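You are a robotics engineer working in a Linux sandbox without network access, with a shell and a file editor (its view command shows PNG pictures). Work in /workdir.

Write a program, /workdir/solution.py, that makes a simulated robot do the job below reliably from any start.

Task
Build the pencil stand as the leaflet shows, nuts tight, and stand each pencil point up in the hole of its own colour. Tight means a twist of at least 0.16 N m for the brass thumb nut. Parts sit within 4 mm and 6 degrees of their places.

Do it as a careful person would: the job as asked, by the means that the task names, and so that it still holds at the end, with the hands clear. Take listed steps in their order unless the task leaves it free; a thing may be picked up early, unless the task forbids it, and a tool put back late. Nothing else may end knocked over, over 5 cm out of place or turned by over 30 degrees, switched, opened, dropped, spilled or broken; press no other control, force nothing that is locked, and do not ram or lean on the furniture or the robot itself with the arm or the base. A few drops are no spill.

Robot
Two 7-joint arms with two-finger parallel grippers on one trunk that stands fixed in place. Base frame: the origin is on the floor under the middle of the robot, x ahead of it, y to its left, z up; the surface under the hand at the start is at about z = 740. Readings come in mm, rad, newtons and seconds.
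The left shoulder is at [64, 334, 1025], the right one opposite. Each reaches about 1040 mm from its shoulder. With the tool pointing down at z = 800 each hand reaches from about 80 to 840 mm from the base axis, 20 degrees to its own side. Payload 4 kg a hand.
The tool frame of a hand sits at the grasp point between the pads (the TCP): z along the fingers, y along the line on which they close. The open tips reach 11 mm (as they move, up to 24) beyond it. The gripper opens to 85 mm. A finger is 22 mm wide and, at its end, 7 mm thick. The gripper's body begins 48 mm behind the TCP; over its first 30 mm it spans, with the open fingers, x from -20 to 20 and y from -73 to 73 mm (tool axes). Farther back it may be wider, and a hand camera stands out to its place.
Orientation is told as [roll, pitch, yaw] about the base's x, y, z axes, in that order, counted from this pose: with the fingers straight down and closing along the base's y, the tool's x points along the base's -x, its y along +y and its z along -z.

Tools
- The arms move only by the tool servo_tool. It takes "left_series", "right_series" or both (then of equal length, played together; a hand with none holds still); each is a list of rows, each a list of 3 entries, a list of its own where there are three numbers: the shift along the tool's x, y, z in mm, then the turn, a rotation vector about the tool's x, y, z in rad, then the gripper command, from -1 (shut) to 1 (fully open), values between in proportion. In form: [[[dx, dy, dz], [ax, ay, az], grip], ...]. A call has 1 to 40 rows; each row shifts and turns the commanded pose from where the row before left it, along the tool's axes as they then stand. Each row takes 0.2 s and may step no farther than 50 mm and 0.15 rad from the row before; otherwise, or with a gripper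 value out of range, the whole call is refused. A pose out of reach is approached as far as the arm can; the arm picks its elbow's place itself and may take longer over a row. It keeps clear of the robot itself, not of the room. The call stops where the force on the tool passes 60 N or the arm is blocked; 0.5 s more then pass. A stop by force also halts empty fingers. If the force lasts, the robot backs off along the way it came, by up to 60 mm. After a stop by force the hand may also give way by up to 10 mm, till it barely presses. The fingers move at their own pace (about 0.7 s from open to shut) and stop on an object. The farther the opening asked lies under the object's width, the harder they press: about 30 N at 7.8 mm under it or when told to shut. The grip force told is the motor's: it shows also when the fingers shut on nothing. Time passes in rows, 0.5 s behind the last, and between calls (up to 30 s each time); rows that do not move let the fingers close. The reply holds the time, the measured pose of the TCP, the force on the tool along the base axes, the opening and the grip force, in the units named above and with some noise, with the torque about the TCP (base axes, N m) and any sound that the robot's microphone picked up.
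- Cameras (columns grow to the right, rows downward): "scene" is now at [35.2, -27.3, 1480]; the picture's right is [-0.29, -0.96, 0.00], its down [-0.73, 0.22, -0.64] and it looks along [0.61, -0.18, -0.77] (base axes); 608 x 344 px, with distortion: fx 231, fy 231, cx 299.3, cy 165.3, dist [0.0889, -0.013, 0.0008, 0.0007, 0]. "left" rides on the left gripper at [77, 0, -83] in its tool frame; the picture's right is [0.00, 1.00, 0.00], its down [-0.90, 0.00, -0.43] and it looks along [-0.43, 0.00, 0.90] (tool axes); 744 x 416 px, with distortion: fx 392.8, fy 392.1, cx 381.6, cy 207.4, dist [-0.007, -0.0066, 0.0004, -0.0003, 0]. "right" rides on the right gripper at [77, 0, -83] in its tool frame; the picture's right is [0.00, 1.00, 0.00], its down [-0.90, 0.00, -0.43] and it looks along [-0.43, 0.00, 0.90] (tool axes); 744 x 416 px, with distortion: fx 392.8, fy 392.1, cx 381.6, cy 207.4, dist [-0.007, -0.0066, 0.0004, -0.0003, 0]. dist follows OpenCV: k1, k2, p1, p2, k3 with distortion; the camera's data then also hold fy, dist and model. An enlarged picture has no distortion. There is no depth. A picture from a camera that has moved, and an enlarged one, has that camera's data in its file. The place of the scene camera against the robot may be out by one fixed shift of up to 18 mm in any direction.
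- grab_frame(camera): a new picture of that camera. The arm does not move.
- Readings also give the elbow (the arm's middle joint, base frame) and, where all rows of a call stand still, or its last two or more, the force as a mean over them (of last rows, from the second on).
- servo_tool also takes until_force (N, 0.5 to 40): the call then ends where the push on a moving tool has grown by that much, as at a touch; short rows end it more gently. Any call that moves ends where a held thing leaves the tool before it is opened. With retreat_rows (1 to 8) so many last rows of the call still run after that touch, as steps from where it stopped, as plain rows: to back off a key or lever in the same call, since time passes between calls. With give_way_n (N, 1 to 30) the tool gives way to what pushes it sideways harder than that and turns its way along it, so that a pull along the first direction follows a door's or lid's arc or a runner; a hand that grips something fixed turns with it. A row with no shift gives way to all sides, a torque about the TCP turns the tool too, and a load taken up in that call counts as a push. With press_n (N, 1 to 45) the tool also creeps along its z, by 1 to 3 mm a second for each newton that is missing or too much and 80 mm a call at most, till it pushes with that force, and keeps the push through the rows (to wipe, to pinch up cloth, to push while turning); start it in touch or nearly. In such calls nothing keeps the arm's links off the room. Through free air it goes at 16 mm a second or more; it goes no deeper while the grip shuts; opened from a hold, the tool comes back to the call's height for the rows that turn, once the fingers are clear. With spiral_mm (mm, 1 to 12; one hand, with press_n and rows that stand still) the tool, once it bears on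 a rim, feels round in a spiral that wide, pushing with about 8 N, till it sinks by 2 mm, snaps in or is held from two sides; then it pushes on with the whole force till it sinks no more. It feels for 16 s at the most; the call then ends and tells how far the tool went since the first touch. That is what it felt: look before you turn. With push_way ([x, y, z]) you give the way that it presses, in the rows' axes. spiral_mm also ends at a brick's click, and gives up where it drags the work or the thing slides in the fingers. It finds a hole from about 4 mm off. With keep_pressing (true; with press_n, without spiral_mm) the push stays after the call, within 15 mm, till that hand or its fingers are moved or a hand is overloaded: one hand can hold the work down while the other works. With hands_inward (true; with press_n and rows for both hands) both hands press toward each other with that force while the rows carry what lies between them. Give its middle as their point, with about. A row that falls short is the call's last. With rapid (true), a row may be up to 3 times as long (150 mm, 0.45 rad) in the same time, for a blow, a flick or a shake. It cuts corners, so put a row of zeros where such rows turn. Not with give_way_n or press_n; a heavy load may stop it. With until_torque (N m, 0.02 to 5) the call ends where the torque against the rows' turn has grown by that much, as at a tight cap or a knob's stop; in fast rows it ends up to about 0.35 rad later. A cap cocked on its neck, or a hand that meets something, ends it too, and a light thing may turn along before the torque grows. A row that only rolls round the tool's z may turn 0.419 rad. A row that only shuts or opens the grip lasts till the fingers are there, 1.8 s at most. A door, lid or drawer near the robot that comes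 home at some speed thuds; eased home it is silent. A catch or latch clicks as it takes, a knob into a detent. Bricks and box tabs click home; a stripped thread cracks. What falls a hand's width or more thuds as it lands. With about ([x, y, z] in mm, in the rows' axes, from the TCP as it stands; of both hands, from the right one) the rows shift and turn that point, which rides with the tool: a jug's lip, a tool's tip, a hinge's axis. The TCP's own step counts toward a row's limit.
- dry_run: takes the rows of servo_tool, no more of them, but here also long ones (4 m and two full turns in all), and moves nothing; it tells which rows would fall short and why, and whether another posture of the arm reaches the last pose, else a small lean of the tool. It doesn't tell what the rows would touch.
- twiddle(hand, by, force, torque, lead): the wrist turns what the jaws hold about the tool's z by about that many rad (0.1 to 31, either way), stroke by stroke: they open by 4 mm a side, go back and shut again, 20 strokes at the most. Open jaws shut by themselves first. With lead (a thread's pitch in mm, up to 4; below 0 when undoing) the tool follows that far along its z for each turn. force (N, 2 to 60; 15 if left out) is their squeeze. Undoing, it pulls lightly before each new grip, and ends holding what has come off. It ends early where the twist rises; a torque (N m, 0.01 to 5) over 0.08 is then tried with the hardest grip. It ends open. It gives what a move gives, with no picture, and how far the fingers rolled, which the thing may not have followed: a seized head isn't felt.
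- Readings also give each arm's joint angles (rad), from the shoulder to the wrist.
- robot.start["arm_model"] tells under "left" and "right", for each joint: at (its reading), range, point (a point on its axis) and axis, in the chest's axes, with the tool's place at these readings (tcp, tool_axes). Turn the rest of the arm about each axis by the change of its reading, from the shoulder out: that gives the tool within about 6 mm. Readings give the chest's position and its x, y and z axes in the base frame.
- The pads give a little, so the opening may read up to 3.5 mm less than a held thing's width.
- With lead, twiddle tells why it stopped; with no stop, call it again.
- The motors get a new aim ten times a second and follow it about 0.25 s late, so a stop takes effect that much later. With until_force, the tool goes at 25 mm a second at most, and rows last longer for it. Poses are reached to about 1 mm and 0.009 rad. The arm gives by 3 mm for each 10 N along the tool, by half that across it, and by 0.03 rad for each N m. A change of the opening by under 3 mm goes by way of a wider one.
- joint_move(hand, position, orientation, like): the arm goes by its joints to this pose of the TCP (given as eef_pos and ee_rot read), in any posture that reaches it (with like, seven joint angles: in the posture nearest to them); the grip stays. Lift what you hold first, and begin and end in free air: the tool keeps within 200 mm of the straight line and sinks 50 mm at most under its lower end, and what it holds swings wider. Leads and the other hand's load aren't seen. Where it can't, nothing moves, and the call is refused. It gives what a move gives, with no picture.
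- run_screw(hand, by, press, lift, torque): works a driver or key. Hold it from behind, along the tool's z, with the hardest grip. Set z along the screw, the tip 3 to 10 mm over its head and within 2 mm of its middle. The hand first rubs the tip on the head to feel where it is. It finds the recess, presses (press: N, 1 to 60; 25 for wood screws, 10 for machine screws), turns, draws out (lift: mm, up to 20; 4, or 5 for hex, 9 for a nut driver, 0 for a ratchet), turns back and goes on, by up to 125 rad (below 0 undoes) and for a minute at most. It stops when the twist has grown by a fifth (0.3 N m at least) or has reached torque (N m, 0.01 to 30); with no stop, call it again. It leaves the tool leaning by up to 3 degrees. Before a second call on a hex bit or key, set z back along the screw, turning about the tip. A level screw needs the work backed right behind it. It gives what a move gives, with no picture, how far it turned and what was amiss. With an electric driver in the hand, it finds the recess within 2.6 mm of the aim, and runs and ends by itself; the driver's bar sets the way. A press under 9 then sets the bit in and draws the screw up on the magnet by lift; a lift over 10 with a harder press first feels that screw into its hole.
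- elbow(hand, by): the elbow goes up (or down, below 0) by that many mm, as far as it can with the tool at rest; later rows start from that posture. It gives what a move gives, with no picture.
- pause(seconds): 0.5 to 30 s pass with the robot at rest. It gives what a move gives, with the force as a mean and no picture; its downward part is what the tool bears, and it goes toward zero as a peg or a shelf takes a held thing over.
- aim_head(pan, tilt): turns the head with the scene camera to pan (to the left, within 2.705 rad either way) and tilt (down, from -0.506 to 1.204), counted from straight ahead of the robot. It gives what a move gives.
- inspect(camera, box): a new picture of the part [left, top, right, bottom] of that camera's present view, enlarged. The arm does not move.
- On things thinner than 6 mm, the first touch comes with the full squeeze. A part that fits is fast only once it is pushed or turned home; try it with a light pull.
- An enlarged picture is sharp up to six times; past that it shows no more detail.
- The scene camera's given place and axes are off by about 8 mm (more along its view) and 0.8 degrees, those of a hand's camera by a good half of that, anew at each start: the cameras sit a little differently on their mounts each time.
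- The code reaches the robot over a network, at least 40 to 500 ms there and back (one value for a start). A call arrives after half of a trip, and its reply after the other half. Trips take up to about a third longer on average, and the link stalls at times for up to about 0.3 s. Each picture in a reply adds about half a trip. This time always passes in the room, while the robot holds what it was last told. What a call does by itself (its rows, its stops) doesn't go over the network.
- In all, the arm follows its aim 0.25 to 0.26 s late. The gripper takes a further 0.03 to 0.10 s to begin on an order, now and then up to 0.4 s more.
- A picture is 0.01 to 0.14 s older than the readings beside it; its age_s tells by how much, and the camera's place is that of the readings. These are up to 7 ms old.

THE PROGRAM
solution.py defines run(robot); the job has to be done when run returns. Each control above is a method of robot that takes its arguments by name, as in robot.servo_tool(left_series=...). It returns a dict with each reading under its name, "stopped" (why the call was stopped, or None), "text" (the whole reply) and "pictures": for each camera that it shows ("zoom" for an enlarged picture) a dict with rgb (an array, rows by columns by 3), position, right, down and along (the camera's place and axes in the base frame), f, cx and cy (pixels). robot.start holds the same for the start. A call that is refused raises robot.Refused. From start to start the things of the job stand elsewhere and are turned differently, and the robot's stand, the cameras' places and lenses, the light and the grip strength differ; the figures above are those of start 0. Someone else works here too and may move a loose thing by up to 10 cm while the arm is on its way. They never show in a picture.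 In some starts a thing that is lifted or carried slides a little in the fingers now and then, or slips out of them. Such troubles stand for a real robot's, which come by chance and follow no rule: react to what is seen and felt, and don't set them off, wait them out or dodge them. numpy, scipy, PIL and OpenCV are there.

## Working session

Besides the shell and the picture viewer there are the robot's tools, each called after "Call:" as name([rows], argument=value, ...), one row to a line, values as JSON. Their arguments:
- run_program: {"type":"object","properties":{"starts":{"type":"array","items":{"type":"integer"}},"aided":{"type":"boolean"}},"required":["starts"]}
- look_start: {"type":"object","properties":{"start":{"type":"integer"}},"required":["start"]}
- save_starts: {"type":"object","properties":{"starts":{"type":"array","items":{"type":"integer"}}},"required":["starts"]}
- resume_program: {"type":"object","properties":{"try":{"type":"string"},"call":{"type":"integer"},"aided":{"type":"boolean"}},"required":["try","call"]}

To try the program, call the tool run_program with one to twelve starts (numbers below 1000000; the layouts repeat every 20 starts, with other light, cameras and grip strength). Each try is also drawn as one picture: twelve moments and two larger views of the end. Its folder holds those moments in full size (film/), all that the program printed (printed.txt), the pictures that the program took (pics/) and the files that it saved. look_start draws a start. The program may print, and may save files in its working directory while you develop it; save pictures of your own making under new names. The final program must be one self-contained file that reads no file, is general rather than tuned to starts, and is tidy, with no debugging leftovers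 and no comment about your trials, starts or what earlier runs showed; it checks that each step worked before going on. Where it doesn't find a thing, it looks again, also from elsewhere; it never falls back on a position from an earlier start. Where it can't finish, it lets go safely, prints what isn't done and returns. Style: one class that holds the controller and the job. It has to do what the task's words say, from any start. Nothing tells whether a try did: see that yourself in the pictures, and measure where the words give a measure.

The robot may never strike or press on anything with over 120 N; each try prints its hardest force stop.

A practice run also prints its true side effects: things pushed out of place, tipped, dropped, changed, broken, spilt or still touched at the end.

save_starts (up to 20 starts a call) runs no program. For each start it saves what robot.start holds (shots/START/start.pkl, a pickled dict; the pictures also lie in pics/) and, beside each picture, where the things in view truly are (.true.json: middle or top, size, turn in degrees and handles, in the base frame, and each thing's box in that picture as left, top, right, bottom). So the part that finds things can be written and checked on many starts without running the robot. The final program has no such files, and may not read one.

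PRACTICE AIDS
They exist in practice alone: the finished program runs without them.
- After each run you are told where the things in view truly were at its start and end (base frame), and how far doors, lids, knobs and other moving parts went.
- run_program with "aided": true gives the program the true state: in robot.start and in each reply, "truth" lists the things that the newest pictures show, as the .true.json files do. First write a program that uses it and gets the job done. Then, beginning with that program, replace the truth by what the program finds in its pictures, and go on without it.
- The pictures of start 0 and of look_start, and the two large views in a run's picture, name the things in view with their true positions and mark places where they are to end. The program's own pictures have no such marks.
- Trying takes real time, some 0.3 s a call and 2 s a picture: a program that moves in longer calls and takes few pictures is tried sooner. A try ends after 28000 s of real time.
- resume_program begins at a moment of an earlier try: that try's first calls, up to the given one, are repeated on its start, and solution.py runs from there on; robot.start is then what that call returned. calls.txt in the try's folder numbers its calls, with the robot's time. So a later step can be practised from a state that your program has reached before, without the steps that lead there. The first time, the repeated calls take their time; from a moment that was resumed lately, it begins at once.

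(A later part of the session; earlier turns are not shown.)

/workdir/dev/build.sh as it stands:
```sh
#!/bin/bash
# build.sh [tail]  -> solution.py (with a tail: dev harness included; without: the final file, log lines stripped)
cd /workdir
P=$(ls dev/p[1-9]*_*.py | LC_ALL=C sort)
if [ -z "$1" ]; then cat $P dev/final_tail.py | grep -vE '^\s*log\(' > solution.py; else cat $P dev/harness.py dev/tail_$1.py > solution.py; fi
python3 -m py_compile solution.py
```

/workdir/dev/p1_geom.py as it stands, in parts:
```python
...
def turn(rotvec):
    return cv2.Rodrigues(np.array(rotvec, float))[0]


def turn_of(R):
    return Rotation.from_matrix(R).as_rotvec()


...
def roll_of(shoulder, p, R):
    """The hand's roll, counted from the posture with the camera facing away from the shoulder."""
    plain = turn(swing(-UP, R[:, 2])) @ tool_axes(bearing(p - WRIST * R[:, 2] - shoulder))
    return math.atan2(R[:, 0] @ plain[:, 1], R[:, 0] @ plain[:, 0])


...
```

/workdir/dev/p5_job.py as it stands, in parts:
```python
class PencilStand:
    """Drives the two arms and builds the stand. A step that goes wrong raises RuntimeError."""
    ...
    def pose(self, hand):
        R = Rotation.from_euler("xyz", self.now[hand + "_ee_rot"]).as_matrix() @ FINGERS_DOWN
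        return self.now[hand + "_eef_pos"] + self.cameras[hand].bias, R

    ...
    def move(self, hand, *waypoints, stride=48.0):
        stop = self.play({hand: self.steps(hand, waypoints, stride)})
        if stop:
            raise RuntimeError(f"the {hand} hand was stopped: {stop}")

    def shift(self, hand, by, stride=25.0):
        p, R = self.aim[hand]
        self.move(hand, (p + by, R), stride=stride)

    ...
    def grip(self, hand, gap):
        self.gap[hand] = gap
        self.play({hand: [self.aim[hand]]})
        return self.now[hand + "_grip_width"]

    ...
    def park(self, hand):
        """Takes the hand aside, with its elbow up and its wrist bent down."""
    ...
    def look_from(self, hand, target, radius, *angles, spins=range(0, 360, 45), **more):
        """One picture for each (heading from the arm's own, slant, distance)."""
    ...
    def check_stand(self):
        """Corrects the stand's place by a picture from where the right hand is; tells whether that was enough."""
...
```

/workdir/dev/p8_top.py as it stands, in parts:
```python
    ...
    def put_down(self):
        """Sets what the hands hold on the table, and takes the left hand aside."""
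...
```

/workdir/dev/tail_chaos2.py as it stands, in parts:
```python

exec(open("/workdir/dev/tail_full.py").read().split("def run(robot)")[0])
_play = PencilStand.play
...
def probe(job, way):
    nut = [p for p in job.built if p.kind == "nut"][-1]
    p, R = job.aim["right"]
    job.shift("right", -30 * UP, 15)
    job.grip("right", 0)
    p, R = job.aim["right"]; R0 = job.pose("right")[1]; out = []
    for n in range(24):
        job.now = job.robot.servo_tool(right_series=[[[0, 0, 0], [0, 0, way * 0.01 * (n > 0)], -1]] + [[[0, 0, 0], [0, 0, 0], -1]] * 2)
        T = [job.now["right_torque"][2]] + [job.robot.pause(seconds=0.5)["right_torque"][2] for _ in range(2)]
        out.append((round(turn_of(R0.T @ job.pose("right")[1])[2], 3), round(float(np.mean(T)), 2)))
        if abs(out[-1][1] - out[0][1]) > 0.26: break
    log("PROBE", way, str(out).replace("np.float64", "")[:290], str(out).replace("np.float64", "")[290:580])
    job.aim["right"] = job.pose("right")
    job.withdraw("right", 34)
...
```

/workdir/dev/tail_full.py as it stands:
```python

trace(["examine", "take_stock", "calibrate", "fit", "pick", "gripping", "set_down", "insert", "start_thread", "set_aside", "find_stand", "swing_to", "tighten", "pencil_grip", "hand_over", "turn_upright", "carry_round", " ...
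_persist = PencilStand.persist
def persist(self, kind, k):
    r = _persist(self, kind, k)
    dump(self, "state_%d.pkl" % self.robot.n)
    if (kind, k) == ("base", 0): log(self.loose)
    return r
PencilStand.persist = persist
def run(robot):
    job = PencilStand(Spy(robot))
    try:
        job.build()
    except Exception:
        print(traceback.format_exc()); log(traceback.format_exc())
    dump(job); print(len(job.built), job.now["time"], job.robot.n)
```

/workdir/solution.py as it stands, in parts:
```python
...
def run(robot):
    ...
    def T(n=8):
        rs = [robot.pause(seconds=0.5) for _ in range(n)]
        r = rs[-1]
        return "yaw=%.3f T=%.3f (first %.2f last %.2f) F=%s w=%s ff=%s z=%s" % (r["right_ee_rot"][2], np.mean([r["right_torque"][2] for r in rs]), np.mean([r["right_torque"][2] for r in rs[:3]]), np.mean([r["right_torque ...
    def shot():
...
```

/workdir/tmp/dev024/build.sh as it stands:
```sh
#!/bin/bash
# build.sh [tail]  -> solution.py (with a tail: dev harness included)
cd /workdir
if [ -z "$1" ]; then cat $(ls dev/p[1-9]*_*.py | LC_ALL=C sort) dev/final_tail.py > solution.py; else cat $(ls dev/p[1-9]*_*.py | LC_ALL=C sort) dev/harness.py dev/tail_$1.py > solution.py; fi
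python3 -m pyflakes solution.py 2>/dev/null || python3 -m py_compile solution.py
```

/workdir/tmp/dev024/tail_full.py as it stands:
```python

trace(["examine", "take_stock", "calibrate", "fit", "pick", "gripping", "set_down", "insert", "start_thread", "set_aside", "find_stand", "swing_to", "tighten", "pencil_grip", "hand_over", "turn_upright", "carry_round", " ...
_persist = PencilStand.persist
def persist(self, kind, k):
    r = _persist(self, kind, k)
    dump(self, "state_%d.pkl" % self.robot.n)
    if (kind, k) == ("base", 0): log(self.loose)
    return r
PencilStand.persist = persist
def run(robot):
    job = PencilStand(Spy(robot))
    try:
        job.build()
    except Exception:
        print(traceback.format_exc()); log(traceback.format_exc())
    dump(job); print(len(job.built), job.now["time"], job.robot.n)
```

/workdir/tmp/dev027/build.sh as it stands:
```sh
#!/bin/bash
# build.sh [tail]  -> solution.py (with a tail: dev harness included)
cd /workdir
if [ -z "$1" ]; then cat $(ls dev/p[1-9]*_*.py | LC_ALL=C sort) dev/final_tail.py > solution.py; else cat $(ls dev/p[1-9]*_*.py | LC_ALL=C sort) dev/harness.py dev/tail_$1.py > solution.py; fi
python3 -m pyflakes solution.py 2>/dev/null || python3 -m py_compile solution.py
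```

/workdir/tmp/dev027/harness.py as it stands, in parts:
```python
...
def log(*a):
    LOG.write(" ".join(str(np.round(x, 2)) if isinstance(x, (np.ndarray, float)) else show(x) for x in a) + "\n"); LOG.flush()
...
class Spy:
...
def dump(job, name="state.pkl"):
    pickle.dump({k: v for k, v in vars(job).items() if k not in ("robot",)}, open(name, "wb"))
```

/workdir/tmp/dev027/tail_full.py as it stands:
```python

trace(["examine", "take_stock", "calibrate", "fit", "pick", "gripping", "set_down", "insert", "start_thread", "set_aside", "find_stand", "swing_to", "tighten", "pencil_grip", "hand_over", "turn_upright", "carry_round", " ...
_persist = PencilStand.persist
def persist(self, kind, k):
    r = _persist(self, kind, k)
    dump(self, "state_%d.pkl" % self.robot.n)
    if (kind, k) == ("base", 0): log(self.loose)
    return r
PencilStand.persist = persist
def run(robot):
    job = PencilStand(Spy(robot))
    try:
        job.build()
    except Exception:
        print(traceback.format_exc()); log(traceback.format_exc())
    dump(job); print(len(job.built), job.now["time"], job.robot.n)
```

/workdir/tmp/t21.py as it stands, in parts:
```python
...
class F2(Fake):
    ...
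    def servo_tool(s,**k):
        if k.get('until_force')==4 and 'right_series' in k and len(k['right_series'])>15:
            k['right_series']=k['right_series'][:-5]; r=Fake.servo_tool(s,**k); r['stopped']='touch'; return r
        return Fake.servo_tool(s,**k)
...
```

```bash
cd /workdir; cat dev/p5_job.py; cat dev/p8_top.py; cat dev/final_tail.py
```

```text
class PencilStand:
    """Drives the two arms and builds the stand. A step that goes wrong raises RuntimeError."""

    def __init__(self, robot):
        self.robot, self.now = robot, robot.start
        self.troubles = RuntimeError, ValueError, LookupError, cv2.error, robot.Refused
        model = robot.start["arm_model"]
        self.shoulder = {h: np.r_[model[h]["point"][0][:2], model[h]["point"][1][2]] + robot.start["chest position"]
                         for h in HANDS}
        self.lens = {h: robot.start["pictures"][h] for h in HANDS}
        self.gap = dict.fromkeys(HANDS, 85.0)
        self.held = dict.fromkeys(HANDS)
        self.cameras = {h: plain_camera() for h in HANDS}
        self.aim = {h: self.pose(h) for h in HANDS}
        self.base = np.zeros(4)
        self.built = [part_at("base", -LENGTH["base"] / 2 * UP)]
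        self.built += [standing_on("stud", foot) for foot in studs_of(self.base)]
        self.loose, self.ghosts, self.missed = [], [], []
        self.doubted = self.offset = np.zeros(3)
        self.board = self.tray = self.leaflet = self.felt = self.not_bare = NO_POINTS

    # Moving

    def pose(self, hand):
        R = Rotation.from_euler("xyz", self.now[hand + "_ee_rot"]).as_matrix() @ FINGERS_DOWN
        return self.now[hand + "_eef_pos"] + self.cameras[hand].bias, R

    def load(self, hand):
        """What the hand holds, in the base frame."""
        return carried(self.held[hand], *self.pose(hand))

    def steps(self, hand, waypoints, stride=48.0):
        """Poses one row apart through the waypoints, rolling the way that the last joint allows."""
        p0, R0 = self.aim[hand]
        roll = roll_of(self.shoulder[hand], p0, R0)
        if abs(roll) > rad(150):
            roll = math.copysign(roll, self.now[hand + "_joint angles"][6] * (1 if hand == "left" else -1))
        path = []
        for p1, R1 in waypoints:
            tilt = swing(R0[:, 2], R1[:, 2])
            change = roll_of(self.shoulder[hand], p1, R1) - roll
            twist = change + wrap(turn_of((turn(tilt) @ R0).T @ R1)[2] - change)
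            n = math.ceil(max(norm(tilt) / 0.14, norm(p1 - p0) / stride, 1))
            spare = max(abs(twist) - math.sqrt((0.145 * n) ** 2 - norm(tilt) ** 2), 0) * np.sign(twist)
            count = math.ceil(abs(spare) / 0.41)
            path += [(p0, R0 @ turn([0, 0, spare * (k + 1) / count])) for k in range(count)]
            path += [(p0 + (p1 - p0) * s, turn(tilt * s) @ R0 @ turn([0, 0, spare + (twist - spare) * s]))
                     for s in np.r_[1:n + 1, n] / n]
            p0, R0, roll = p1, R1, roll + change
        return path[:-1]

    def play(self, paths, **options):
        """Runs the hands along their paths; returns why they stopped early, or None."""
        count, stop = max(map(len, paths.values())), None
        for first in range(0, count, 40):
            poses = {hand: [self.aim[hand]] + (path + path[-1:] * (count - len(path)))[first:first + 40]
                     for hand, path in paths.items()}
            self.now = self.robot.servo_tool(**options, **{hand + "_series": [
                [(R.T @ (q - p)).round(3).tolist(), turn_of(R.T @ Q).round(6).tolist(), self.gap[hand] / 42.5 - 1]
                for (p, R), (q, Q) in zip(rows, rows[1:])] for hand, rows in poses.items()})
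            self.aim.update({hand: rows[-1] for hand, rows in poses.items()})
            stop = self.now["stopped"] or next((key for key in self.now if "out of reach" in key), None)
            if stop:
                break
        for hand in paths:
            (p, R), (q, Q) = self.aim[hand], self.pose(hand)
            off = turn_of(Q @ R.T)
            log("      miss", q - p, off * 1000)
            if stop or "press_n" in options or norm(q - p) > 4 or norm(off) > 0.02:
                self.aim[hand] = q, Q
            else:
                self.aim[hand] = p + (q - p) * (0.8 if count > 6 else 0.4), turn(0.3 * off) @ R
        for hand, held in self.held.items():
            if held and (self.now[hand + "_grip_width"] < 0.8 * WIDTH[held.kind] - 3.5
                         or f"({hand} hand): the held thing left" in (stop or "")):
                self.held[hand] = None
                self.grip(hand, WIDTH[held.kind] + 8)
                raise RuntimeError(f"the {held.kind} slipped out of the {hand} hand")
        return stop

    def move(self, hand, *waypoints, stride=48.0):
        stop = self.play({hand: self.steps(hand, waypoints, stride)})
        if stop:
            raise RuntimeError(f"the {hand} hand was stopped: {stop}")

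    def shift(self, hand, by, stride=25.0):
        p, R = self.aim[hand]
        self.move(hand, (p + by, R), stride=stride)

    def feel(self, hand, by, force, stride=5.0):
        """Shifts the hand until it touches something; tells whether it did."""
        p, R = self.aim[hand]
        return bool(self.play({hand: self.steps(hand, [(p + by, R)], stride)}, until_force=force))

    def settle(self, hand, p, R, tip=(0, 0, 0)):
        """Moves to the pose, again if the point tip of the tool's frame has missed its place."""
        for _ in range(3):
            self.move(hand, (p, R), stride=25.0)
            q, Q = self.pose(hand)
            if norm(p + R @ tip - q - Q @ tip) < 1.3:
                break

    def grip(self, hand, gap):
        self.gap[hand] = gap
        self.play({hand: [self.aim[hand]]})
        return self.now[hand + "_grip_width"]

    def withdraw(self, hand, gap, back=30.0):
        """Opens the fingers to gap and draws them back."""
        self.held[hand] = None
        self.grip(hand, gap)
        self.shift(hand, -back * self.aim[hand][1][:, 2], min(back / 2, 40))

    def obstacles(self, but=None):
        parts = [surface(part) for part in self.loose + self.built if part is not but]
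        return np.vstack([self.leaflet, self.felt] + parts)

    def ground(self):
        return np.vstack([self.board, self.tray])

    def room(self, hand, p, R, points):
        """The least distance of the hand at this pose, and of its load, from the points and the table."""
        held = self.held[hand]
        gap = WIDTH[held.kind] if held else self.gap[hand]
        low = min(lowest(p, R, gap), underside(carried(held, p, R)) if held else 1e3)
        return min(clearance(points, p, R, gap, held), low - TABLE, 20 + 5 * leeway(self.shoulder[hand], p, R))

    def route(self, hand, p, R, vias=()):
        """A path to the pose, no higher than it needs to be to keep clear of everything."""
        other = HANDS[hand == "left"]
        points = np.vstack([self.obstacles(), self.ground()[::3], hand_points(*self.pose(other), self.gap[other])])
        p0, R0 = self.aim[hand]
        enough = min(18, self.room(hand, p0, R0, points), self.room(hand, p, R, points)) - 1

        def raised(q, Q, z):
            q = np.r_[q[:2], z]
            while leeway(self.shoulder[hand], q, Q) < 2 and wrist_distance(self.shoulder[hand], q, Q) > 450:
                q[:2] += 4 * unit((self.shoulder[hand] - q + WRIST * Q[:, 2])[:2])
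            return q, Q

        inward = (p0 + p) / 2 + 130 * unit(self.shoulder[hand] - (p0 + p) / 2)
        best = -math.inf, None
        for rise in (0, 25, 50, 80, 120, 170, 230):
            z = min(max(p0[2], p[2]) + rise, 1150)
            for via in ([], *vias, [inward]):
                way = [raised(p0, R0, z)] * bool(z > p0[2] + 1) + [raised(q, R, z) for q in via]
                way += [raised(p, R, z)] * bool(z > p[2] + 1) + [(p, R)]
                least = 18
                for pose in self.steps(hand, way, 20.0):
                    least = min(least, self.room(hand, *pose, points))
                    if least <= best[0]:
                        break
                if least >= enough:
                    return self.steps(hand, way)
                best = max(best, (least, way), key=itemgetter(0))
        if best[0] < min(2, enough):
            raise RuntimeError(f"no free way for the {hand} hand")
        return self.steps(hand, best[1])

    def travel(self, vias=(), **poses):
        stop = self.play({hand: self.route(hand, *pose, vias) for hand, pose in poses.items()})
        if stop:
            self.missed += poses.values()
            raise RuntimeError(f"a hand was stopped on its way: {stop}")

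    def reaches(self, hand, p, R, margin):
        """Whether the pose is within easy reach, and not near one that a hand has failed to get to."""
        return (reach(self.shoulder[hand], p, R) > margin
                and all(norm(p - q) > 60 or norm(R - Q) > 0.5 for q, Q in self.missed))

    def swing_to(self, hand, p, R, joints):
        """Lifts the hand high, and takes it by its joints to the pose, in a posture near these angles."""
        p0, R0 = self.aim[hand]
        back = p0 - 50 * R0[:, 2]
        high = np.r_[back[:2], max(back[2], 1100)]
        angles = Rotation.from_matrix(R @ FINGERS_DOWN).as_euler("xyz").tolist()
        for way in ([back, high], [high + 60 * unit((p - high) * [1, 1, 0])], [high + 50 * UP]):
            self.play({hand: self.steps(hand, [(q, R0) for q in way])})
            with suppress(self.robot.Refused):
                self.now = self.robot.joint_move(hand=hand, position=p.tolist(), orientation=angles, like=joints)
                self.aim[hand] = self.pose(hand)
                return
        raise RuntimeError(f"the {hand} arm found no way into another posture")

    def flipped(self, hand):
        """Whether the arm leans backward or its wrist is bent up."""
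        joints = self.now[hand + "_joint angles"]
        return joints[1] < 0 or joints[5] < 0

    def park(self, hand):
        """Takes the hand aside, with its elbow up and its wrist bent down."""
        side = 1 if hand == "left" else -1
        p, R = np.array([500, side * 550, 1060.0]), tool_axes(rad(-side * 10), rad(5))
        if not self.flipped(hand):
            with suppress(RuntimeError):
                return self.travel(**{hand: (p, R)})
        self.swing_to(hand, p, R, WRIST_DOWN)

    # Looking

    def viewpoint(self, hand, target, heading, slant, distance, spins, past=NO_POINTS):
        """A free pose whose camera sees the target along about this heading and slant, past these points if it can."""
        options, shoulder = [], self.shoulder[hand]
        for h, s, d, spin in product(range(-90, 91, 15), (0, -10, 10), (0, 60, 130), spins):
            R = tool_axes(heading + rad(h), rad(slant + s + 19.5)) @ turn(SIGHTLINE * rad(spin))
            p = target - R @ (CAMERA_AT + (distance + d) * SIGHTLINE)
            if self.reaches(hand, p, R, 10):
                cost = abs(h) + 2 * abs(s) + 0.3 * d + 15 * abs(math.sin(rad(spin))) + strain(shoulder, p, R)
                hidden = np.any(np.linalg.norm(np.cross(past - target, R @ SIGHTLINE), axis=1) < 18)
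                options.append((cost + 100 * hidden, p, R))
        points = self.obstacles()
        for _, p, R in sorted(options, key=itemgetter(0)):
            if self.room(hand, p, R, points) > 19:
                return p, R
        raise RuntimeError("no place to look from")

    def look(self, hand, target, radius=1e3):
        """A picture from the hand's camera, enlarged to show radius (mm) around the target."""
        lens = self.lens[hand]
        p, R = self.pose(hand)
        q = (R.T @ (target - p) - CAMERA_AT) @ CAMERA_AXES
        size = np.array(lens["rgb"].shape[1::-1])
        half = size / size[1] * np.clip(lens["f"] * (radius + 10) / max(q[2], 50), 40, size[1] / 2)
        middle = np.clip([lens["cx"], lens["cy"]] + lens["f"] * q[:2] / max(q[2], 50), half, size - half)
        reply = self.robot.inspect(camera=hand, box=[int(x) for x in np.r_[middle - half, middle + half]])
        return make_view(reply["pictures"]["zoom"], self.cameras[hand], norm(q), self.now[hand + "_grip_width"])

    def look_from(self, hand, target, radius, *angles, spins=range(0, 360, 45), **more):
        """One picture for each (heading from the arm's own, slant, distance)."""
        views = []
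        for heading, slant, distance in angles:
            heading = bearing(target - self.shoulder[hand]) + rad(heading)
            self.travel(**{hand: self.viewpoint(hand, target, heading, slant, distance, spins, **more)})
            views.append(self.look(hand, target, radius))
        return views

    def overview(self, swerve):
        """Slanting pictures of the whole work from both hands."""
        views = []
        for x, y, heading, slant in ((430, 130, 100, 25), (560, 130, 75, 32), (660, 130, 15, 20)):
            targets = {"left": np.array([x, y - 70, TABLE]), "right": np.array([x, -y - 70, TABLE])}
            self.travel(**{h: self.viewpoint(h, targets[h], rad(side * heading + swerve), slant, 450, (0, 45, -45))
                           for h, side in zip(HANDS, (-1, 1))})
            views += [self.look(h, targets[h]) for h in HANDS]
        return views

    def calibrate(self):
        """Finds the base, and sets the colours and true places of both hand cameras by it."""
        self.cameras = {h: plain_camera() for h in HANDS}
        for hand in filter(self.flipped, HANDS):
            self.park(hand)
        self.travel(left=(np.array([480, 200, 1060.0]), tool_axes(rad(-15))),
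                    right=(np.array([500, -430, 1060.0]), tool_axes(0)))
        for swerve in SWERVES:
            views = self.overview(swerve)
            for camera in self.cameras.values():
                camera.gain = TABLE_COLOUR / np.mean([table_colour(v) for v in views if v.camera is camera], 0)
            sightings = [find_wheel(v, "base", WORK_MIDDLE + LENGTH["base"] * UP, (250, 430)) for v in views[1::2]]
            score, base = max(sightings, key=itemgetter(0))
            if score > 0.45:
                break
        else:
            raise RuntimeError("the base is not to be seen")
        self.set_base(base)
        self.leaflet = find_leaflet(views, self.built[0])
        self.park("left")
        close = self.look_from("right", base[:3], 72, (90, 22, 250), (-90, 22, 250), spins=[0])
        outward = bearing(base[:3] - self.shoulder["right"])
        for side in (1, -1):
            beside = base[:3] + 100 * level(outward + side * rad(100))
            self.travel(right=self.viewpoint("right", beside, outward + math.pi, 20, 300, [180]))
            close.append(self.look("right", base[:3], 72))
        base, share = fit_camera(close, base)
        if share < 0.6:
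            raise RuntimeError("the base does not show clearly")
        self.set_base(turned_to_fit(close, base, self.on_base()[1:]))
        self.park("right")
        close = self.look_from("left", base[:3], 72, (45, 30, 320), (-45, 30, 280), spins=[0])
        close += [v for v in views[::2] if in_sight(v, self.built[0])]
        self.cameras["left"].bias += (base - fit_camera(close, base, known=True)[0])[:3]
        self.park("left")
        return views

    def on_base(self):
        """What is built so far, in the base's own frame."""
        return [in_tool(part, self.base[:3], turn(self.base[3] * UP)) for part in self.built]

    def set_base(self, base):
        self.built = [carried(part, base[:3], turn(base[3] * UP)) for part in self.on_base()]
        self.base = base

    def wheel(self):
        """The kind and pose of the stand's topmost wheel."""
        for part in self.built:
            if part.kind == "ring":
                return "ring", np.r_[end_of(part, 1), bearing(part.red)]
        return "base", self.base

    def unhidden(self, view, shift=0.0):
        """The view without the things that stand in front of the stand's wheel."""
        things = [altered(part, at=part.at + shift) for part in self.built if part.kind in ("nut", "cup", "pencil")]
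        things += [self.load("right")] if self.held["right"] else []
        return behind(view, things, self.wheel()[1][2])

    def check_stand(self):
        """Corrects the stand's place by a picture from where the right hand is; tells whether that was enough."""
        kind, wheel = self.wheel()
        view = self.unhidden(self.look("right", wheel[:3], 85))
        seen, share = fit_wheel_edges([view], kind, wheel, (3, 3, 0.01, 0.05), reaches=(3, 2, 1, 0.6))
        log("STAND", share, (seen - wheel) * [1, 1, 1, 57])
        if share < 0.3:
            self.find_stand()
        else:
            self.set_base(self.base + seen - wheel)
        return share >= 0.3

    def find_stand(self):
        """Finds the stand anew, near where it was or else farther off."""
        kind, wheel = self.wheel()
        for sweep in ((190, 130, 340), (400, 300, 460)):
            seen = wheel
            for radius, half, distance in (sweep, (80, 12, 260)):
                views = self.look_from("right", seen[:3], radius, (70, 25, distance), (-70, 25, distance))
                _, seen = max((find_wheel(v, kind, seen[:3], half) for v in views), key=itemgetter(0))
            views = [self.unhidden(view, seen[:3] - wheel[:3]) for view in views]
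            seen, share = fit_wheel_edges(views, kind, seen, (3, 3, 0.01, 0.05), reaches=(2, 1, 0.6))
            log("FOUND STAND", share, seen)
            if share > 0.3:
                seen = turned_to_fit(views, seen, self.on_base()[1:]) if kind == "base" else self.base + seen - wheel
                return self.set_base(seen)
        raise RuntimeError("the stand is not to be seen")

    def take_stock(self, views):
        """Lists the loose parts and the low things that the fingers must not land on."""
        listed, self.loose = self.loose, []
        for kind in ("ring", "cup", "spacer", "nut"):
            wanted = COUNTS[kind] - self.count(kind)
            if wanted:
                found = find_parts(views, kind, WORK_MIDDLE, (270, 420), self.built + self.loose + self.ghosts)
                found += [altered(part, score=0.28) for part in listed
                          if part.kind == kind and all(distance_to(other, part.at) > 10 for other in found)]
                self.loose += sorted(found, key=lambda part: -part.score)[:wanted]
        self.tray = find_flat(views, "tray", TABLE + 16, WORK_MIDDLE - [0, 300, 0], (300, 400))
        self.board = find_flat(views, "board", TABLE + 8, WORK_MIDDLE, (300, 500))
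        table = floor_plan(WORK_MIDDLE, (380, 560), 10.0)
        self.not_bare = table[tidy(votes_for(views, "table", table)[0], 3, 1) == 0]

    def count(self, kind):
        return sum(part.kind == kind for part in self.built)

    def forget(self, part):
        self.loose = [other for other in self.loose if other is not part]

    def examine(self, part):
        """Finds the loose part's exact pose in three close pictures."""
        kind, others = part.kind, [other for other in self.loose + self.built if other is not part]
        size, top = math.hypot(RADIUS[kind], LENGTH[kind] / 2), surface(part)[:, 2].max() + 6
        points = self.obstacles(but=part)
        views = self.look_from("right", part.at, size + 20, (65, 40, 240), (0, 30, 240), (-65, 40, 240),
                               past=points[points[:, 2] > top])
        views = [behind(view, others, top) for view in views]
        guesses = find_parts(views, kind, part.at, size + 20, others)
        nearest = sorted(guesses, key=lambda other: norm(other.at - part.at))[:1]
        found, share = max((fit_part(views, guess, 3, 0.1, (3, 2, 1, 0.6)) for guess in nearest + [part]),
                           key=itemgetter(1))
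        if abs(found.axis[2]) > math.cos(rad(1.5 if kind == "ring" else 4)):
            found, share = fit_part(views, altered(found, axis=UP), 2, 1e-4, (1, 0.6))
        if share < 0.4 or (not guesses if kind == "ring" else max(filled(view, found) for view in views) < 0.6):
            log("REFUTED", found, share, guesses, [filled(view, found) for view in views])
            self.forget(part)
            self.ghosts.append(part)
            raise RuntimeError(f"the {kind} is not where it was")
        found = collar_down(views, found) if kind == "nut" else open_end_up(views, found) if kind == "cup" else found
        log("EXAMINED", found, share, underside(found), [filled(view, found) for view in views])
        sink = min(underside(found) - self.floor() - np.array([0, 8]), key=abs)
        vars(part).update(vars(found), at=found.at - sink * UP * (abs(sink) < 3))

    def floor(self):
        return self.base[2] - LENGTH["base"]

    def scan(self, centre, distance, swerve):
        """Two pictures of a patch of the table, from its left and from its right, at the same brightness."""
        views, heading = [], np.clip(90 + (520 - centre[0]) / 4, 60, 130)
        for side in (1, -1):
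            spin = side * heading
            self.travel(right=self.viewpoint("right", centre - [15, 0, 0], rad(spin + swerve), 22, distance, [spin]))
            if self.gap["right"] < 85:
                self.grip("right", 85.0)
            view = self.look("right", centre)
            view.image *= np.clip(TABLE_COLOUR.mean() / (table_colour(view) * view.camera.gain).mean(), 0.75, 1.3)
            views.append(view)
        return views

    def patches(self, near, swerve):
        """The middles and pictures of patch after patch of the table, from near outward."""
        centres = [np.array([x, y, TABLE]) for x in (350, 550, 720) for y in (-610, -400, -180, 40, 250)]
        for centre in sorted(centres, key=lambda centre: norm(centre - near)):
            try:
                yield centre, self.scan(centre, 440, swerve)
            except RuntimeError:
                self.park("right")

    def search(self, kind, near, swerve):
        """Looks the table over for a part of this kind, and lists it."""
        for centre, views in self.patches(near, swerve):
            for part in find_parts(views, kind, centre, 200, self.loose + self.built)[:2]:
                self.loose.append(part)
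                with suppress(RuntimeError):
                    return self.examine(part)
                self.forget(part)

    # The whole job

    def put_down(self):
        """Sets what the hands hold on the table, and takes the left hand aside."""
        if self.held["left"]:
            self.park("right")
            p, R = self.aim["left"][0], self.meeting()[1] @ turn([0, 0, 0.5])
            self.move("left", (p, R), (p + (TABLE + 15 - lowest(p, R, 44)) * UP, R), stride=25.0)
            self.withdraw("left", 44)
        self.park("left")
        if self.held["right"] and self.flipped("right"):
            self.park("right")
        if self.held["right"]:
            self.set_down(sum(self.rests_for(self.load("right")), []))

    def attempt(self, kind, k, trial):
        """One try at a step; each but the first begins with empty hands and new pictures."""
        near, swerve = self.pose("right")[0], SWERVES[max(trial - 1, 0) % 3]
        if trial:
            self.put_down()
            self.park("right")
            self.gap["right"] = 85.0
        if kind == "base":
            self.take_stock(self.calibrate())
        elif self.count(kind) > k:
            return
        elif kind == "pencil":
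            self.stand(k, self.locate(k, trial > 0, near, swerve))
        else:
            if trial:
                with suppress(RuntimeError):
                    self.find_stand()
                self.park("right")
                self.take_stock(self.overview(swerve))
                log(self.loose)
                self.park("left")
                if all(part.kind != kind for part in self.loose):
                    self.search(kind, near, swerve)
            self.fit(kind, k)

    def persist(self, kind, k):
        """Takes one step of the leaflet, looking anew after each trouble; tells whether it is done."""
        self.felt, self.ghosts, self.missed = NO_POINTS, [], []
        for trial in range(ATTEMPTS):
            try:
                self.attempt(kind, k, trial)
                return True
            except self.troubles as trouble:
                print(f"Trouble with {name_of(kind, k)}: {trouble}.")
        return False

    def look_over(self):
        """Looks at the stand from two sides, and names any pencil that does not show in its hole."""
        views = self.look_from("right", self.base[:3] + 90 * UP, 110, (65, 35, 340), (-65, 35, 340))
        for pencil in self.built:
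            if pencil.kind == "pencil":
                share = max(fit_part([view], pencil, 1, 0.01, (2, 1))[1] for view in views)
                log("LOOK OVER", pencil.colour, share)
                if share < 0.2:
                    print(f"The {pencil.colour} pencil does not show in its hole.")

    def build(self):
        """Works through the leaflet, and ends with both hands empty and aside."""
        undone = list(STEPS)
        while undone and self.persist(*undone[0]):
            undone.pop(0)
        if undone:
            print("Not done: " + ", ".join(name_of(*step) for step in undone) + ".")
        for _ in range(3):
            try:
                self.put_down()
                if self.count("pencil"):
                    self.look_over()
                return self.park("right")
            except self.troubles as trouble:
                print(f"Trouble at the end: {trouble}.")


def run(robot):
    PencilStand(robot).build()
```

```bash
cd /workdir; grep -h -A1 "twiddle" runs/028_start72/log.txt | cut -c1-900 | head -12; sed -n 1,75p dev/p1_geom.py; cat dev/tail_nut.py | head -60
```

```text
  #271 t=657.0 twiddle {'hand': 'right', 'by': 31, 'force': 15, 'torque': 0.22, 'lead': 1.0} right p=[567.5, -161.9, 857.4] F=[-0.2, -0.3, -0.2] T=[-0.02, -0.02, 0.02] w=34.2 ff=0.1 j=[0.7, 0.8, 0.8, 1.5, -0.6, 1.1, -3.0] {'fingers rolled': 14.835, 'strokes': 6}
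     TEXT fingers rolled: 14.835 | strokes: 6
--
  #272 t=727.2 twiddle {'hand': 'right', 'by': 31, 'force': 15, 'torque': 0.22, 'lead': 1.0} right p=[567.7, -161.7, 857.4] F=[0.7, -0.4, 0.3] T=[0.02, -0.01, 0.04] w=34.2 ff=0.0 j=[0.8, 0.8, 0.8, 1.5, -0.6, 1.1, -3.0] {'fingers rolled': 15.708, 'strokes': 6}
     TEXT fingers rolled: 15.708 | strokes: 6
--
  #275 t=753.6 twiddle {'hand': 'right', 'by': 31, 'force': 15, 'torque': 0.22, 'lead': 1.0} right p=[567.3, -161.7, 856.1] F=[0.2, -0.5, 0.1] T=[-0.01, -0.01, 0.0] w=34.2 ff=0.0 j=[0.2, 0.7, -0.1, 1.5, 0.1, 1.0, -1.5] {'stopped': 'the twist at the wrist rose to the torque asked for', 'fingers rolled': 4.992, 'strokes': 3}
     TEXT fingers rolled: 4.992 | strokes: 3 | stopped: the twist at the wrist rose to the torque asked for
"""Builds the pencil stand as its leaflet shows, and stands each pencil point up in the hole of its colour.

Both hand cameras are calibrated on the base. Each part is found by its colour, measured by its outline in close
pictures, gripped, and lowered until it is felt to be home. After any trouble the step begins anew with fresh pictures.
Lengths are in mm, and places are in the robot's base frame unless the tool's is named.
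"""
import math
from contextlib import suppress
from itertools import product
from operator import itemgetter
from types import SimpleNamespace as Item

import cv2
import numpy as np
from scipy import ndimage
from scipy.optimize import least_squares, linear_sum_assignment
from scipy.spatial import cKDTree
from scipy.spatial.transform import Rotation

rad = math.radians
UP = np.array([0.0, 0.0, 1.0])
CORNERS = np.array(list(product((-1, 1), repeat=3)))
NO_POINTS = np.zeros((0, 3))

# The robot: its links, two postures of an arm, and in the tool's frame a hand's camera and its line of sight.
HANDS = ("left", "right")
UPPER_ARM, FOREARM, WRIST = 420.8, 314.5, 309.5
WRIST_DOWN, WRIST_UP = [-0.4, 0.45, 0, 1.3, 0, 1.3, 0], [1.1, 0.5, 0, 1.6, 0, -0.8, 0]
FINGERS_DOWN = np.diag([-1.0, 1.0, -1.0])
CAMERA_AT = np.array([77.0, 0.0, -83.0])
CAMERA_AXES = np.array([[0, -0.903, -0.43], [1, 0, 0], [0, -0.43, 0.903]])
SIGHTLINE = np.array([-0.334, 0.0, 0.943])

# The room: the table's height, how far the wrists may go to either side, and the middle of the area that is searched.
TABLE, SIDE_ROOM = 740.0, 770.0
WORK_MIDDLE = np.array([600.0, -130.0, TABLE])

# The kit. WIDTH is what the fingers span when they hold a part.
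RADIUS = {"base": 71.5, "stud": 3.0, "spacer": 9.0, "ring": 69.5, "nut": 11.5, "cup": 20.0, "pencil": 3.8}
LENGTH = {"base": 26.0, "stud": 66.0, "spacer": 50.0, "ring": 8.0, "nut": 10.0, "cup": 85.0, "pencil": 175.0}
WIDTH = {"spacer": 18.0, "ring": 51.0, "nut": 23.0, "cup": 40.0, "pencil": 7.6}
CHAMFER = {"base": 2.0, "ring": 1.2}
HOLE_CIRCLE, HOLE_RADIUS, STUD_CIRCLE, POCKET_DEPTH = 56.0, 4.65, 36.0, 10.0
NUT_COLLAR, NUT_PITCH, PENCIL_CONE = 4.0, 1.0, 13.0

# Colours as they show once the table has TABLE_COLOUR: the ring's fields, clockwise, and the pencils.
TABLE_COLOUR, KEY_COLOUR = np.float32([120, 132, 134]), np.float32([130, 240, 190])
PAINTS = {"red": (171, 40, 40), "orange": (196, 108, 30), "yellow": (195, 170, 25), "green": (55, 125, 40),
          "teal": (35, 130, 135), "blue": (45, 70, 160), "purple": (108, 68, 150), "pink": (204, 126, 165),
          "white": (205, 203, 205), "grey": (128, 130, 135), "black": (45, 42, 42), "brown": (110, 70, 45)}
LACQUERS = {"red": (151, 19, 20), "orange": (177, 85, 16), "yellow": (157, 126, 9), "green": (66, 148, 44),
            "teal": (17, 147, 156), "blue": (36, 63, 171), "purple": (99, 40, 141), "pink": (172, 89, 121),
            "white": (156, 149, 147), "grey": (114, 113, 120), "black": (30, 22, 24), "brown": (105, 58, 26)}
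WOOD = (160, 115, 90)

# The job: the leaflet's steps, the nuts' twist (N m), and how a step, a look (degrees) or an aim is tried again.
COUNTS = {"base": 1, "spacer": 3, "ring": 1, "nut": 3, "cup": 1, "pencil": 12}
STEPS = [(kind, k) for kind, count in COUNTS.items() for k in range(count)]
NUT_TORQUE = 0.22
ATTEMPTS = 14
SWERVES = (0, 20, -20)
NUDGES = np.array([[x, y, 0] for x, y in ((0, 0), (0, 0), (-1.8, 0), (1.8, 0), (0, 1.8), (0, -1.8),
                                          (-2, 2), (2, -2), (-2, -2), (2, 2))])


# Geometry


def name_of(kind, k):
    return f"the {list(PAINTS)[k]} pencil" if kind == "pencil" else f"{kind} {k + 1}"


def altered(item, **changes):
    return Item(**{**vars(item), **changes})


trace(["examine", "pick", "set_down"])
def restored(robot, run, call):
    job = PencilStand.__new__(PencilStand)
    vars(job).update(pickle.load(open("/workdir/runs/%s/state_%d.pkl" % (run, call), "rb")))
    job.robot = Spy(robot); job.now = robot.start
    return job
def run(robot):
    self = restored(robot, "018_start23", 92 + 3)
    try:
        kind, k = "nut", 0
        self.fetch(kind, self.seats(kind, k))
        p, R, goal = self.seating(kind, k)
        self.travel(right=(p + 20 * UP, R))
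        self.check_stand()
        p, R, goal = self.seating(kind, k)
        R = R @ turn([0, 0, -1.6 - roll_of(self.shoulder["right"], p, R)])
        p = goal.at - R @ self.held["right"].at
        off = lambda: self.load("right").at - goal.at
        for nudge, n, opts in [((0, 0), 8, {}), ((0, 0), 4, {}), ((1.5, 0), 8, {}), ((-1.5, 0), 8, {}), ((0, 1.5), 8, {}), ((0, -1.5), 8, {}),
                               ((0, 0), 8, dict(give_way_n=2)), ((1.5, 0), 8, dict(give_way_n=2)), ((-1.5, 0), 8, dict(give_way_n=2)),
                               ((0, 1.5), 8, dict(give_way_n=2)), ((0, -1.5), 8, dict(give_way_n=2))]:
            log("TRY", nudge, n, opts)
            self.settle("right", p + np.r_[nudge, 12], R); log("ABOVE", off())
            self.feel("right", -10 * UP, 4, 1.5); log("TOUCH", off())
            q, Q = self.aim["right"]
            self.play({"right": [(q, Q @ turn([0, 0, 0.4 * k])) for k in range(0, n + 1)]}, press_n=5, **opts); log("ROLLED", off(), self.pose("right")[1][:, 2])
            a = self.feel("right", 4 * UP, 3, 0.8); log("PULL", a, off())
            b = self.feel("right", 4 * UP, 3, 0.8); log("PULL", b, off())
            if b:
                q, Q = self.aim["right"]
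                self.play({"right": [(q + 0.06 * k * UP, Q @ turn([0, 0, -0.0 * k])) for k in range(1, 2)]})
                q, Q = self.aim["right"]
                self.play({"right": [(q, Q @ turn([0, 0, -0.4 * k])) for k in range(1, n + 2)]}); log("BACK", off())
                for _ in range(3):
                    c = self.feel("right", 5 * UP, 4, 0.8); log("PULL", c, off())
                    if not c: break
                    q, Q = self.aim["right"]
                    self.play({"right": [(q, Q @ turn([0, 0, -0.25]))]})
                else: break
            self.move("right", (p + 20 * UP, R))
            self.check_stand()
            goal = self.seats(kind, k)[0]; p = goal.at - R @ self.held["right"].at
    except Exception:
        print(traceback.format_exc()); log(traceback.format_exc())
    dump(self)
```

```bash
cd /workdir; grep -h -A6 "torque asked" runs/028_start7[2348]/log.txt | grep -E "STAND|TWIDDLE" | head; 
cat > dev/tail_twist.py <<'EOF'
exec(open("/workdir/dev/tail_full.py").read().split("def run(robot)")[0])
def twist(job, n=4):
    return float(np.mean([job.robot.pause(seconds=0.5)["right_torque"][2] for _ in range(n)]))
def stand(job):
    b = job.base.copy(); job.check_stand(); log("PROBE base moved", (job.base - b) * [1, 1, 1, 57.3])
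def onto(job):
    job.shift("right", -30 * UP, 15)
    p, R = job.aim["right"]
    job.move("right", (p, R @ turn([0, 0, -1.0 - roll_of(job.shoulder["right"], p, R)])))
def static(job, step, count, limit):
    job.grip("right", 0)
    R0 = job.pose("right")[1]; out = []
    for n in range(count):
        job.now = job.robot.servo_tool(right_series=[[[0, 0, 0], [0, 0, step * (n > 0)], -1]] + [[[0, 0, 0], [0, 0, 0], -1]] * 2)
        first = job.now["right_torque"][2]
        out.append((round(float(turn_of(R0.T @ job.pose("right")[1])[2]), 3), round(twist(job), 2)))
        log("PROBE static", out[-1], first, job.now["right_contact_force"], job.now["right_grip_width"], job.now.get("sound"))
        if abs(out[-1][1]) > limit: break
    job.aim["right"] = job.pose("right")
    job.grip("right", 34)
def twiddles(job, torques):
    for t in torques:
        job.now = job.robot.twiddle(hand="right", by=3, force=15, torque=t, lead=1)
        job.aim["right"] = job.pose("right")
        log("PROBE twiddle", t, job.now["fingers rolled"], job.now["strokes"], job.now["stopped"])
def untils(job, torques, rate):
    for t in torques:
        job.grip("right", 0)
        R0 = job.pose("right")[1]
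        job.now = job.robot.servo_tool(right_series=[[[0, 0, 0], [0, 0, rate], -1]] * 30, until_torque=t)
        job.aim["right"] = job.pose("right")
        log("PROBE until", t, turn_of(R0.T @ job.pose("right")[1])[2], job.now["right_torque"][2], twist(job), job.now["stopped"])
        job.grip("right", 34)
def run(robot):
    job = PencilStand(Spy(robot))
    try:
        for kind, k in STEPS[:8]:
            if not job.persist(kind, k):
                print("FAILED", kind, k); break
            if kind == "nut":
                onto(job)
                if k == 0: static(job, 0.05, 30, 0.42)
                if k == 1:
                    twiddles(job, (0.22, 0.22, 0.3, 0.4)); static(job, 0.02, 5, 0.5)
                if k == 2: untils(job, (0.12, 0.16, 0.2, 0.25, 0.3, 0.3, 0.35), 0.02)
                job.shift("right", 30 * UP, 15); stand(job)
        job.put_down(); job.look_from("right", job.base[:3] + 50 * UP, 130, (65, 35, 340), (-65, 35, 340)); job.park("right")
    except Exception:
        print(traceback.format_exc()); log(traceback.format_exc())
    dump(job); print(len(job.built), job.now["time"], job.robot.n)
EOF
dev/build.sh twist
```

```text
TWIDDLE 35.53 0.5
STAND 0.49 [-0.46  0.33 -0.   -0.11]
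TWIDDLE 38.28 -1.1
STAND 0.52 [-1.11  0.69 -0.    1.85]
TWIDDLE 36.56 0.2
STAND 0.6 [ 0.92  0.11 -0.    0.24]
TWIDDLE 35.76 0.61
STAND 0.65 [-0.06 -0.54 -0.    1.19]
```

Call:
run_program(starts=[76,77])

```text
start 76: the program ran to its end; ended at 1381 s after 539 calls; force stops 0; side effects: none; picture: runs/030_start76/film.png
truly, at the start (base frame, mm): stone stand base middle [626.0, -209.0, 786.0], turned -85.0 degrees; walnut spacer middle [778.0, -226.0, 765.0], turned 72.0 degrees; walnut spacer middle [510.0, -76.0, 765.0], turned -142.0 degrees; walnut spacer middle [766.0, -58.0, 765.0], turned -51.0 degrees; colour wheel ring middle [638.0, 160.0, 764.0], turned -15.0 degrees; teal brush cup middle [489.0, 100.0, 782.0], turned 81.0 degrees; signal red pencil middle [639.0, -511.0, 760.0], turned 178.0 degrees; bright orange pencil middle [646.0, -386.0, 760.0], turned 178.0 degrees; canary yellow pencil middle [641.0, -586.0, 760.0], turned -2.0 degrees; meadow green pencil middle [642.0, -436.0, 760.0], turned 178.0 degrees; lake teal pencil middle [648.0, -336.0, 760.0], turned 178.0 degrees; true blue pencil middle [643.0, -536.0, 760.0], turned -2.0 degrees; royal purple pencil middle [641.0, -461.0, 760.0], turned 178.0 degrees; lotus pink pencil middle [638.0, -611.0, 760.0], turned 178.0 degrees; chalk white pencil middle [647.0, -411.0, 760.0], turned 178.0 degrees; mist grey pencil middle [638.0, -561.0, 760.0], turned 178.0 degrees
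truly, at the end (base frame, mm): stone stand base middle [627.0, -210.0, 786.0], turned -86.0 degrees; walnut spacer middle [654.0, -234.0, 791.0], turned 76.0 degrees; walnut spacer middle [594.0, -222.0, 791.0], turned -148.0 degrees; walnut spacer middle [634.0, -176.0, 791.0], turned -50.0 degrees; colour wheel ring middle [628.0, -211.0, 820.0], turned 154.0 degrees; teal brush cup middle [489.0, 100.0, 782.0], turned 81.0 degrees; signal red pencil middle [639.0, -511.0, 760.0], turned 178.0 degrees; bright orange pencil middle [646.0, -386.0, 760.0], turned 178.0 degrees; canary yellow pencil middle [641.0, -586.0, 760.0], turned -2.0 degrees; meadow green pencil middle [642.0, -436.0, 760.0], turned 178.0 degrees; lake teal pencil middle [648.0, -336.0, 760.0], turned 178.0 degrees; true blue pencil middle [643.0, -536.0, 760.0], turned -2.0 degrees; royal purple pencil middle [641.0, -461.0, 760.0], turned 178.0 degrees; lotus pink pencil middle [638.0, -611.0, 760.0], turned 178.0 degrees; chalk white pencil middle [647.0, -411.0, 760.0], turned 178.0 degrees; mist grey pencil middle [638.0, -561.0, 760.0], turned 178.0 degrees
11 1380.5 539

start 77: the program ran to its end; ended at 1402 s after 491 calls; force stops 0; side effects: none; picture: runs/030_start77/film.png
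truly, at the start (base frame, mm): stone stand base middle [573.0, -174.0, 786.0], turned -87.0 degrees; walnut spacer middle [688.0, -206.0, 765.0], turned -66.0 degrees; walnut spacer middle [733.0, -98.0, 765.0], turned -44.0 degrees; walnut spacer middle [434.0, -99.0, 765.0], turned 173.0 degrees; colour wheel ring middle [608.0, 158.0, 764.0], turned -20.0 degrees; teal brush cup middle [554.0, -53.0, 790.0], turned 76.0 degrees; signal red pencil middle [638.0, -503.0, 760.0], turned -173.0 degrees; bright orange pencil middle [625.0, -379.0, 760.0], turned -173.0 degrees; canary yellow pencil middle [651.0, -577.0, 760.0], turned 7.0 degrees; meadow green pencil middle [629.0, -428.0, 760.0], turned -173.0 degrees; lake teal pencil middle [619.0, -329.0, 760.0], turned -173.0 degrees; true blue pencil middle [645.0, -527.0, 760.0], turned 7.0 degrees; royal purple pencil middle [632.0, -453.0, 760.0], turned -173.0 degrees; lotus pink pencil middle [652.0, -602.0, 760.0], turned -173.0 degrees; chalk white pencil middle [630.0, -403.0, 760.0], turned -173.0 degrees; mist grey pencil middle [644.0, -552.0, 760.0], turned -173.0 degrees
truly, at the end (base frame, mm): stone stand base middle [574.0, -171.0, 786.0], turned -93.0 degrees; walnut spacer middle [597.0, -198.0, 791.0], turned -64.0 degrees; walnut spacer middle [584.0, -138.0, 791.0], turned -52.0 degrees; colour wheel ring middle [573.0, -172.0, 820.0], turned 27.0 degrees; teal brush cup middle [554.0, -53.0, 790.0], turned 76.0 degrees; signal red pencil middle [638.0, -503.0, 760.0], turned -173.0 degrees; bright orange pencil middle [625.0, -379.0, 760.0], turned -173.0 degrees; canary yellow pencil middle [651.0, -577.0, 760.0], turned 7.0 degrees; meadow green pencil middle [629.0, -428.0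, 760.0], turned -173.0 degrees; lake teal pencil middle [619.0, -329.0, 760.0], turned -173.0 degrees; true blue pencil middle [645.0, -527.0, 760.0], turned 7.0 degrees; royal purple pencil middle [632.0, -453.0, 760.0], turned -173.0 degrees; lotus pink pencil middle [652.0, -602.0, 760.0], turned -173.0 degrees; chalk white pencil middle [630.0, -403.0, 760.0], turned -173.0 degrees; mist grey pencil middle [644.0, -552.0, 760.0], turned -173.0 degrees; coal black pencil middle [637.0, -478.0, 760.0], turned 7.0 degrees
11 1401.5 491
```

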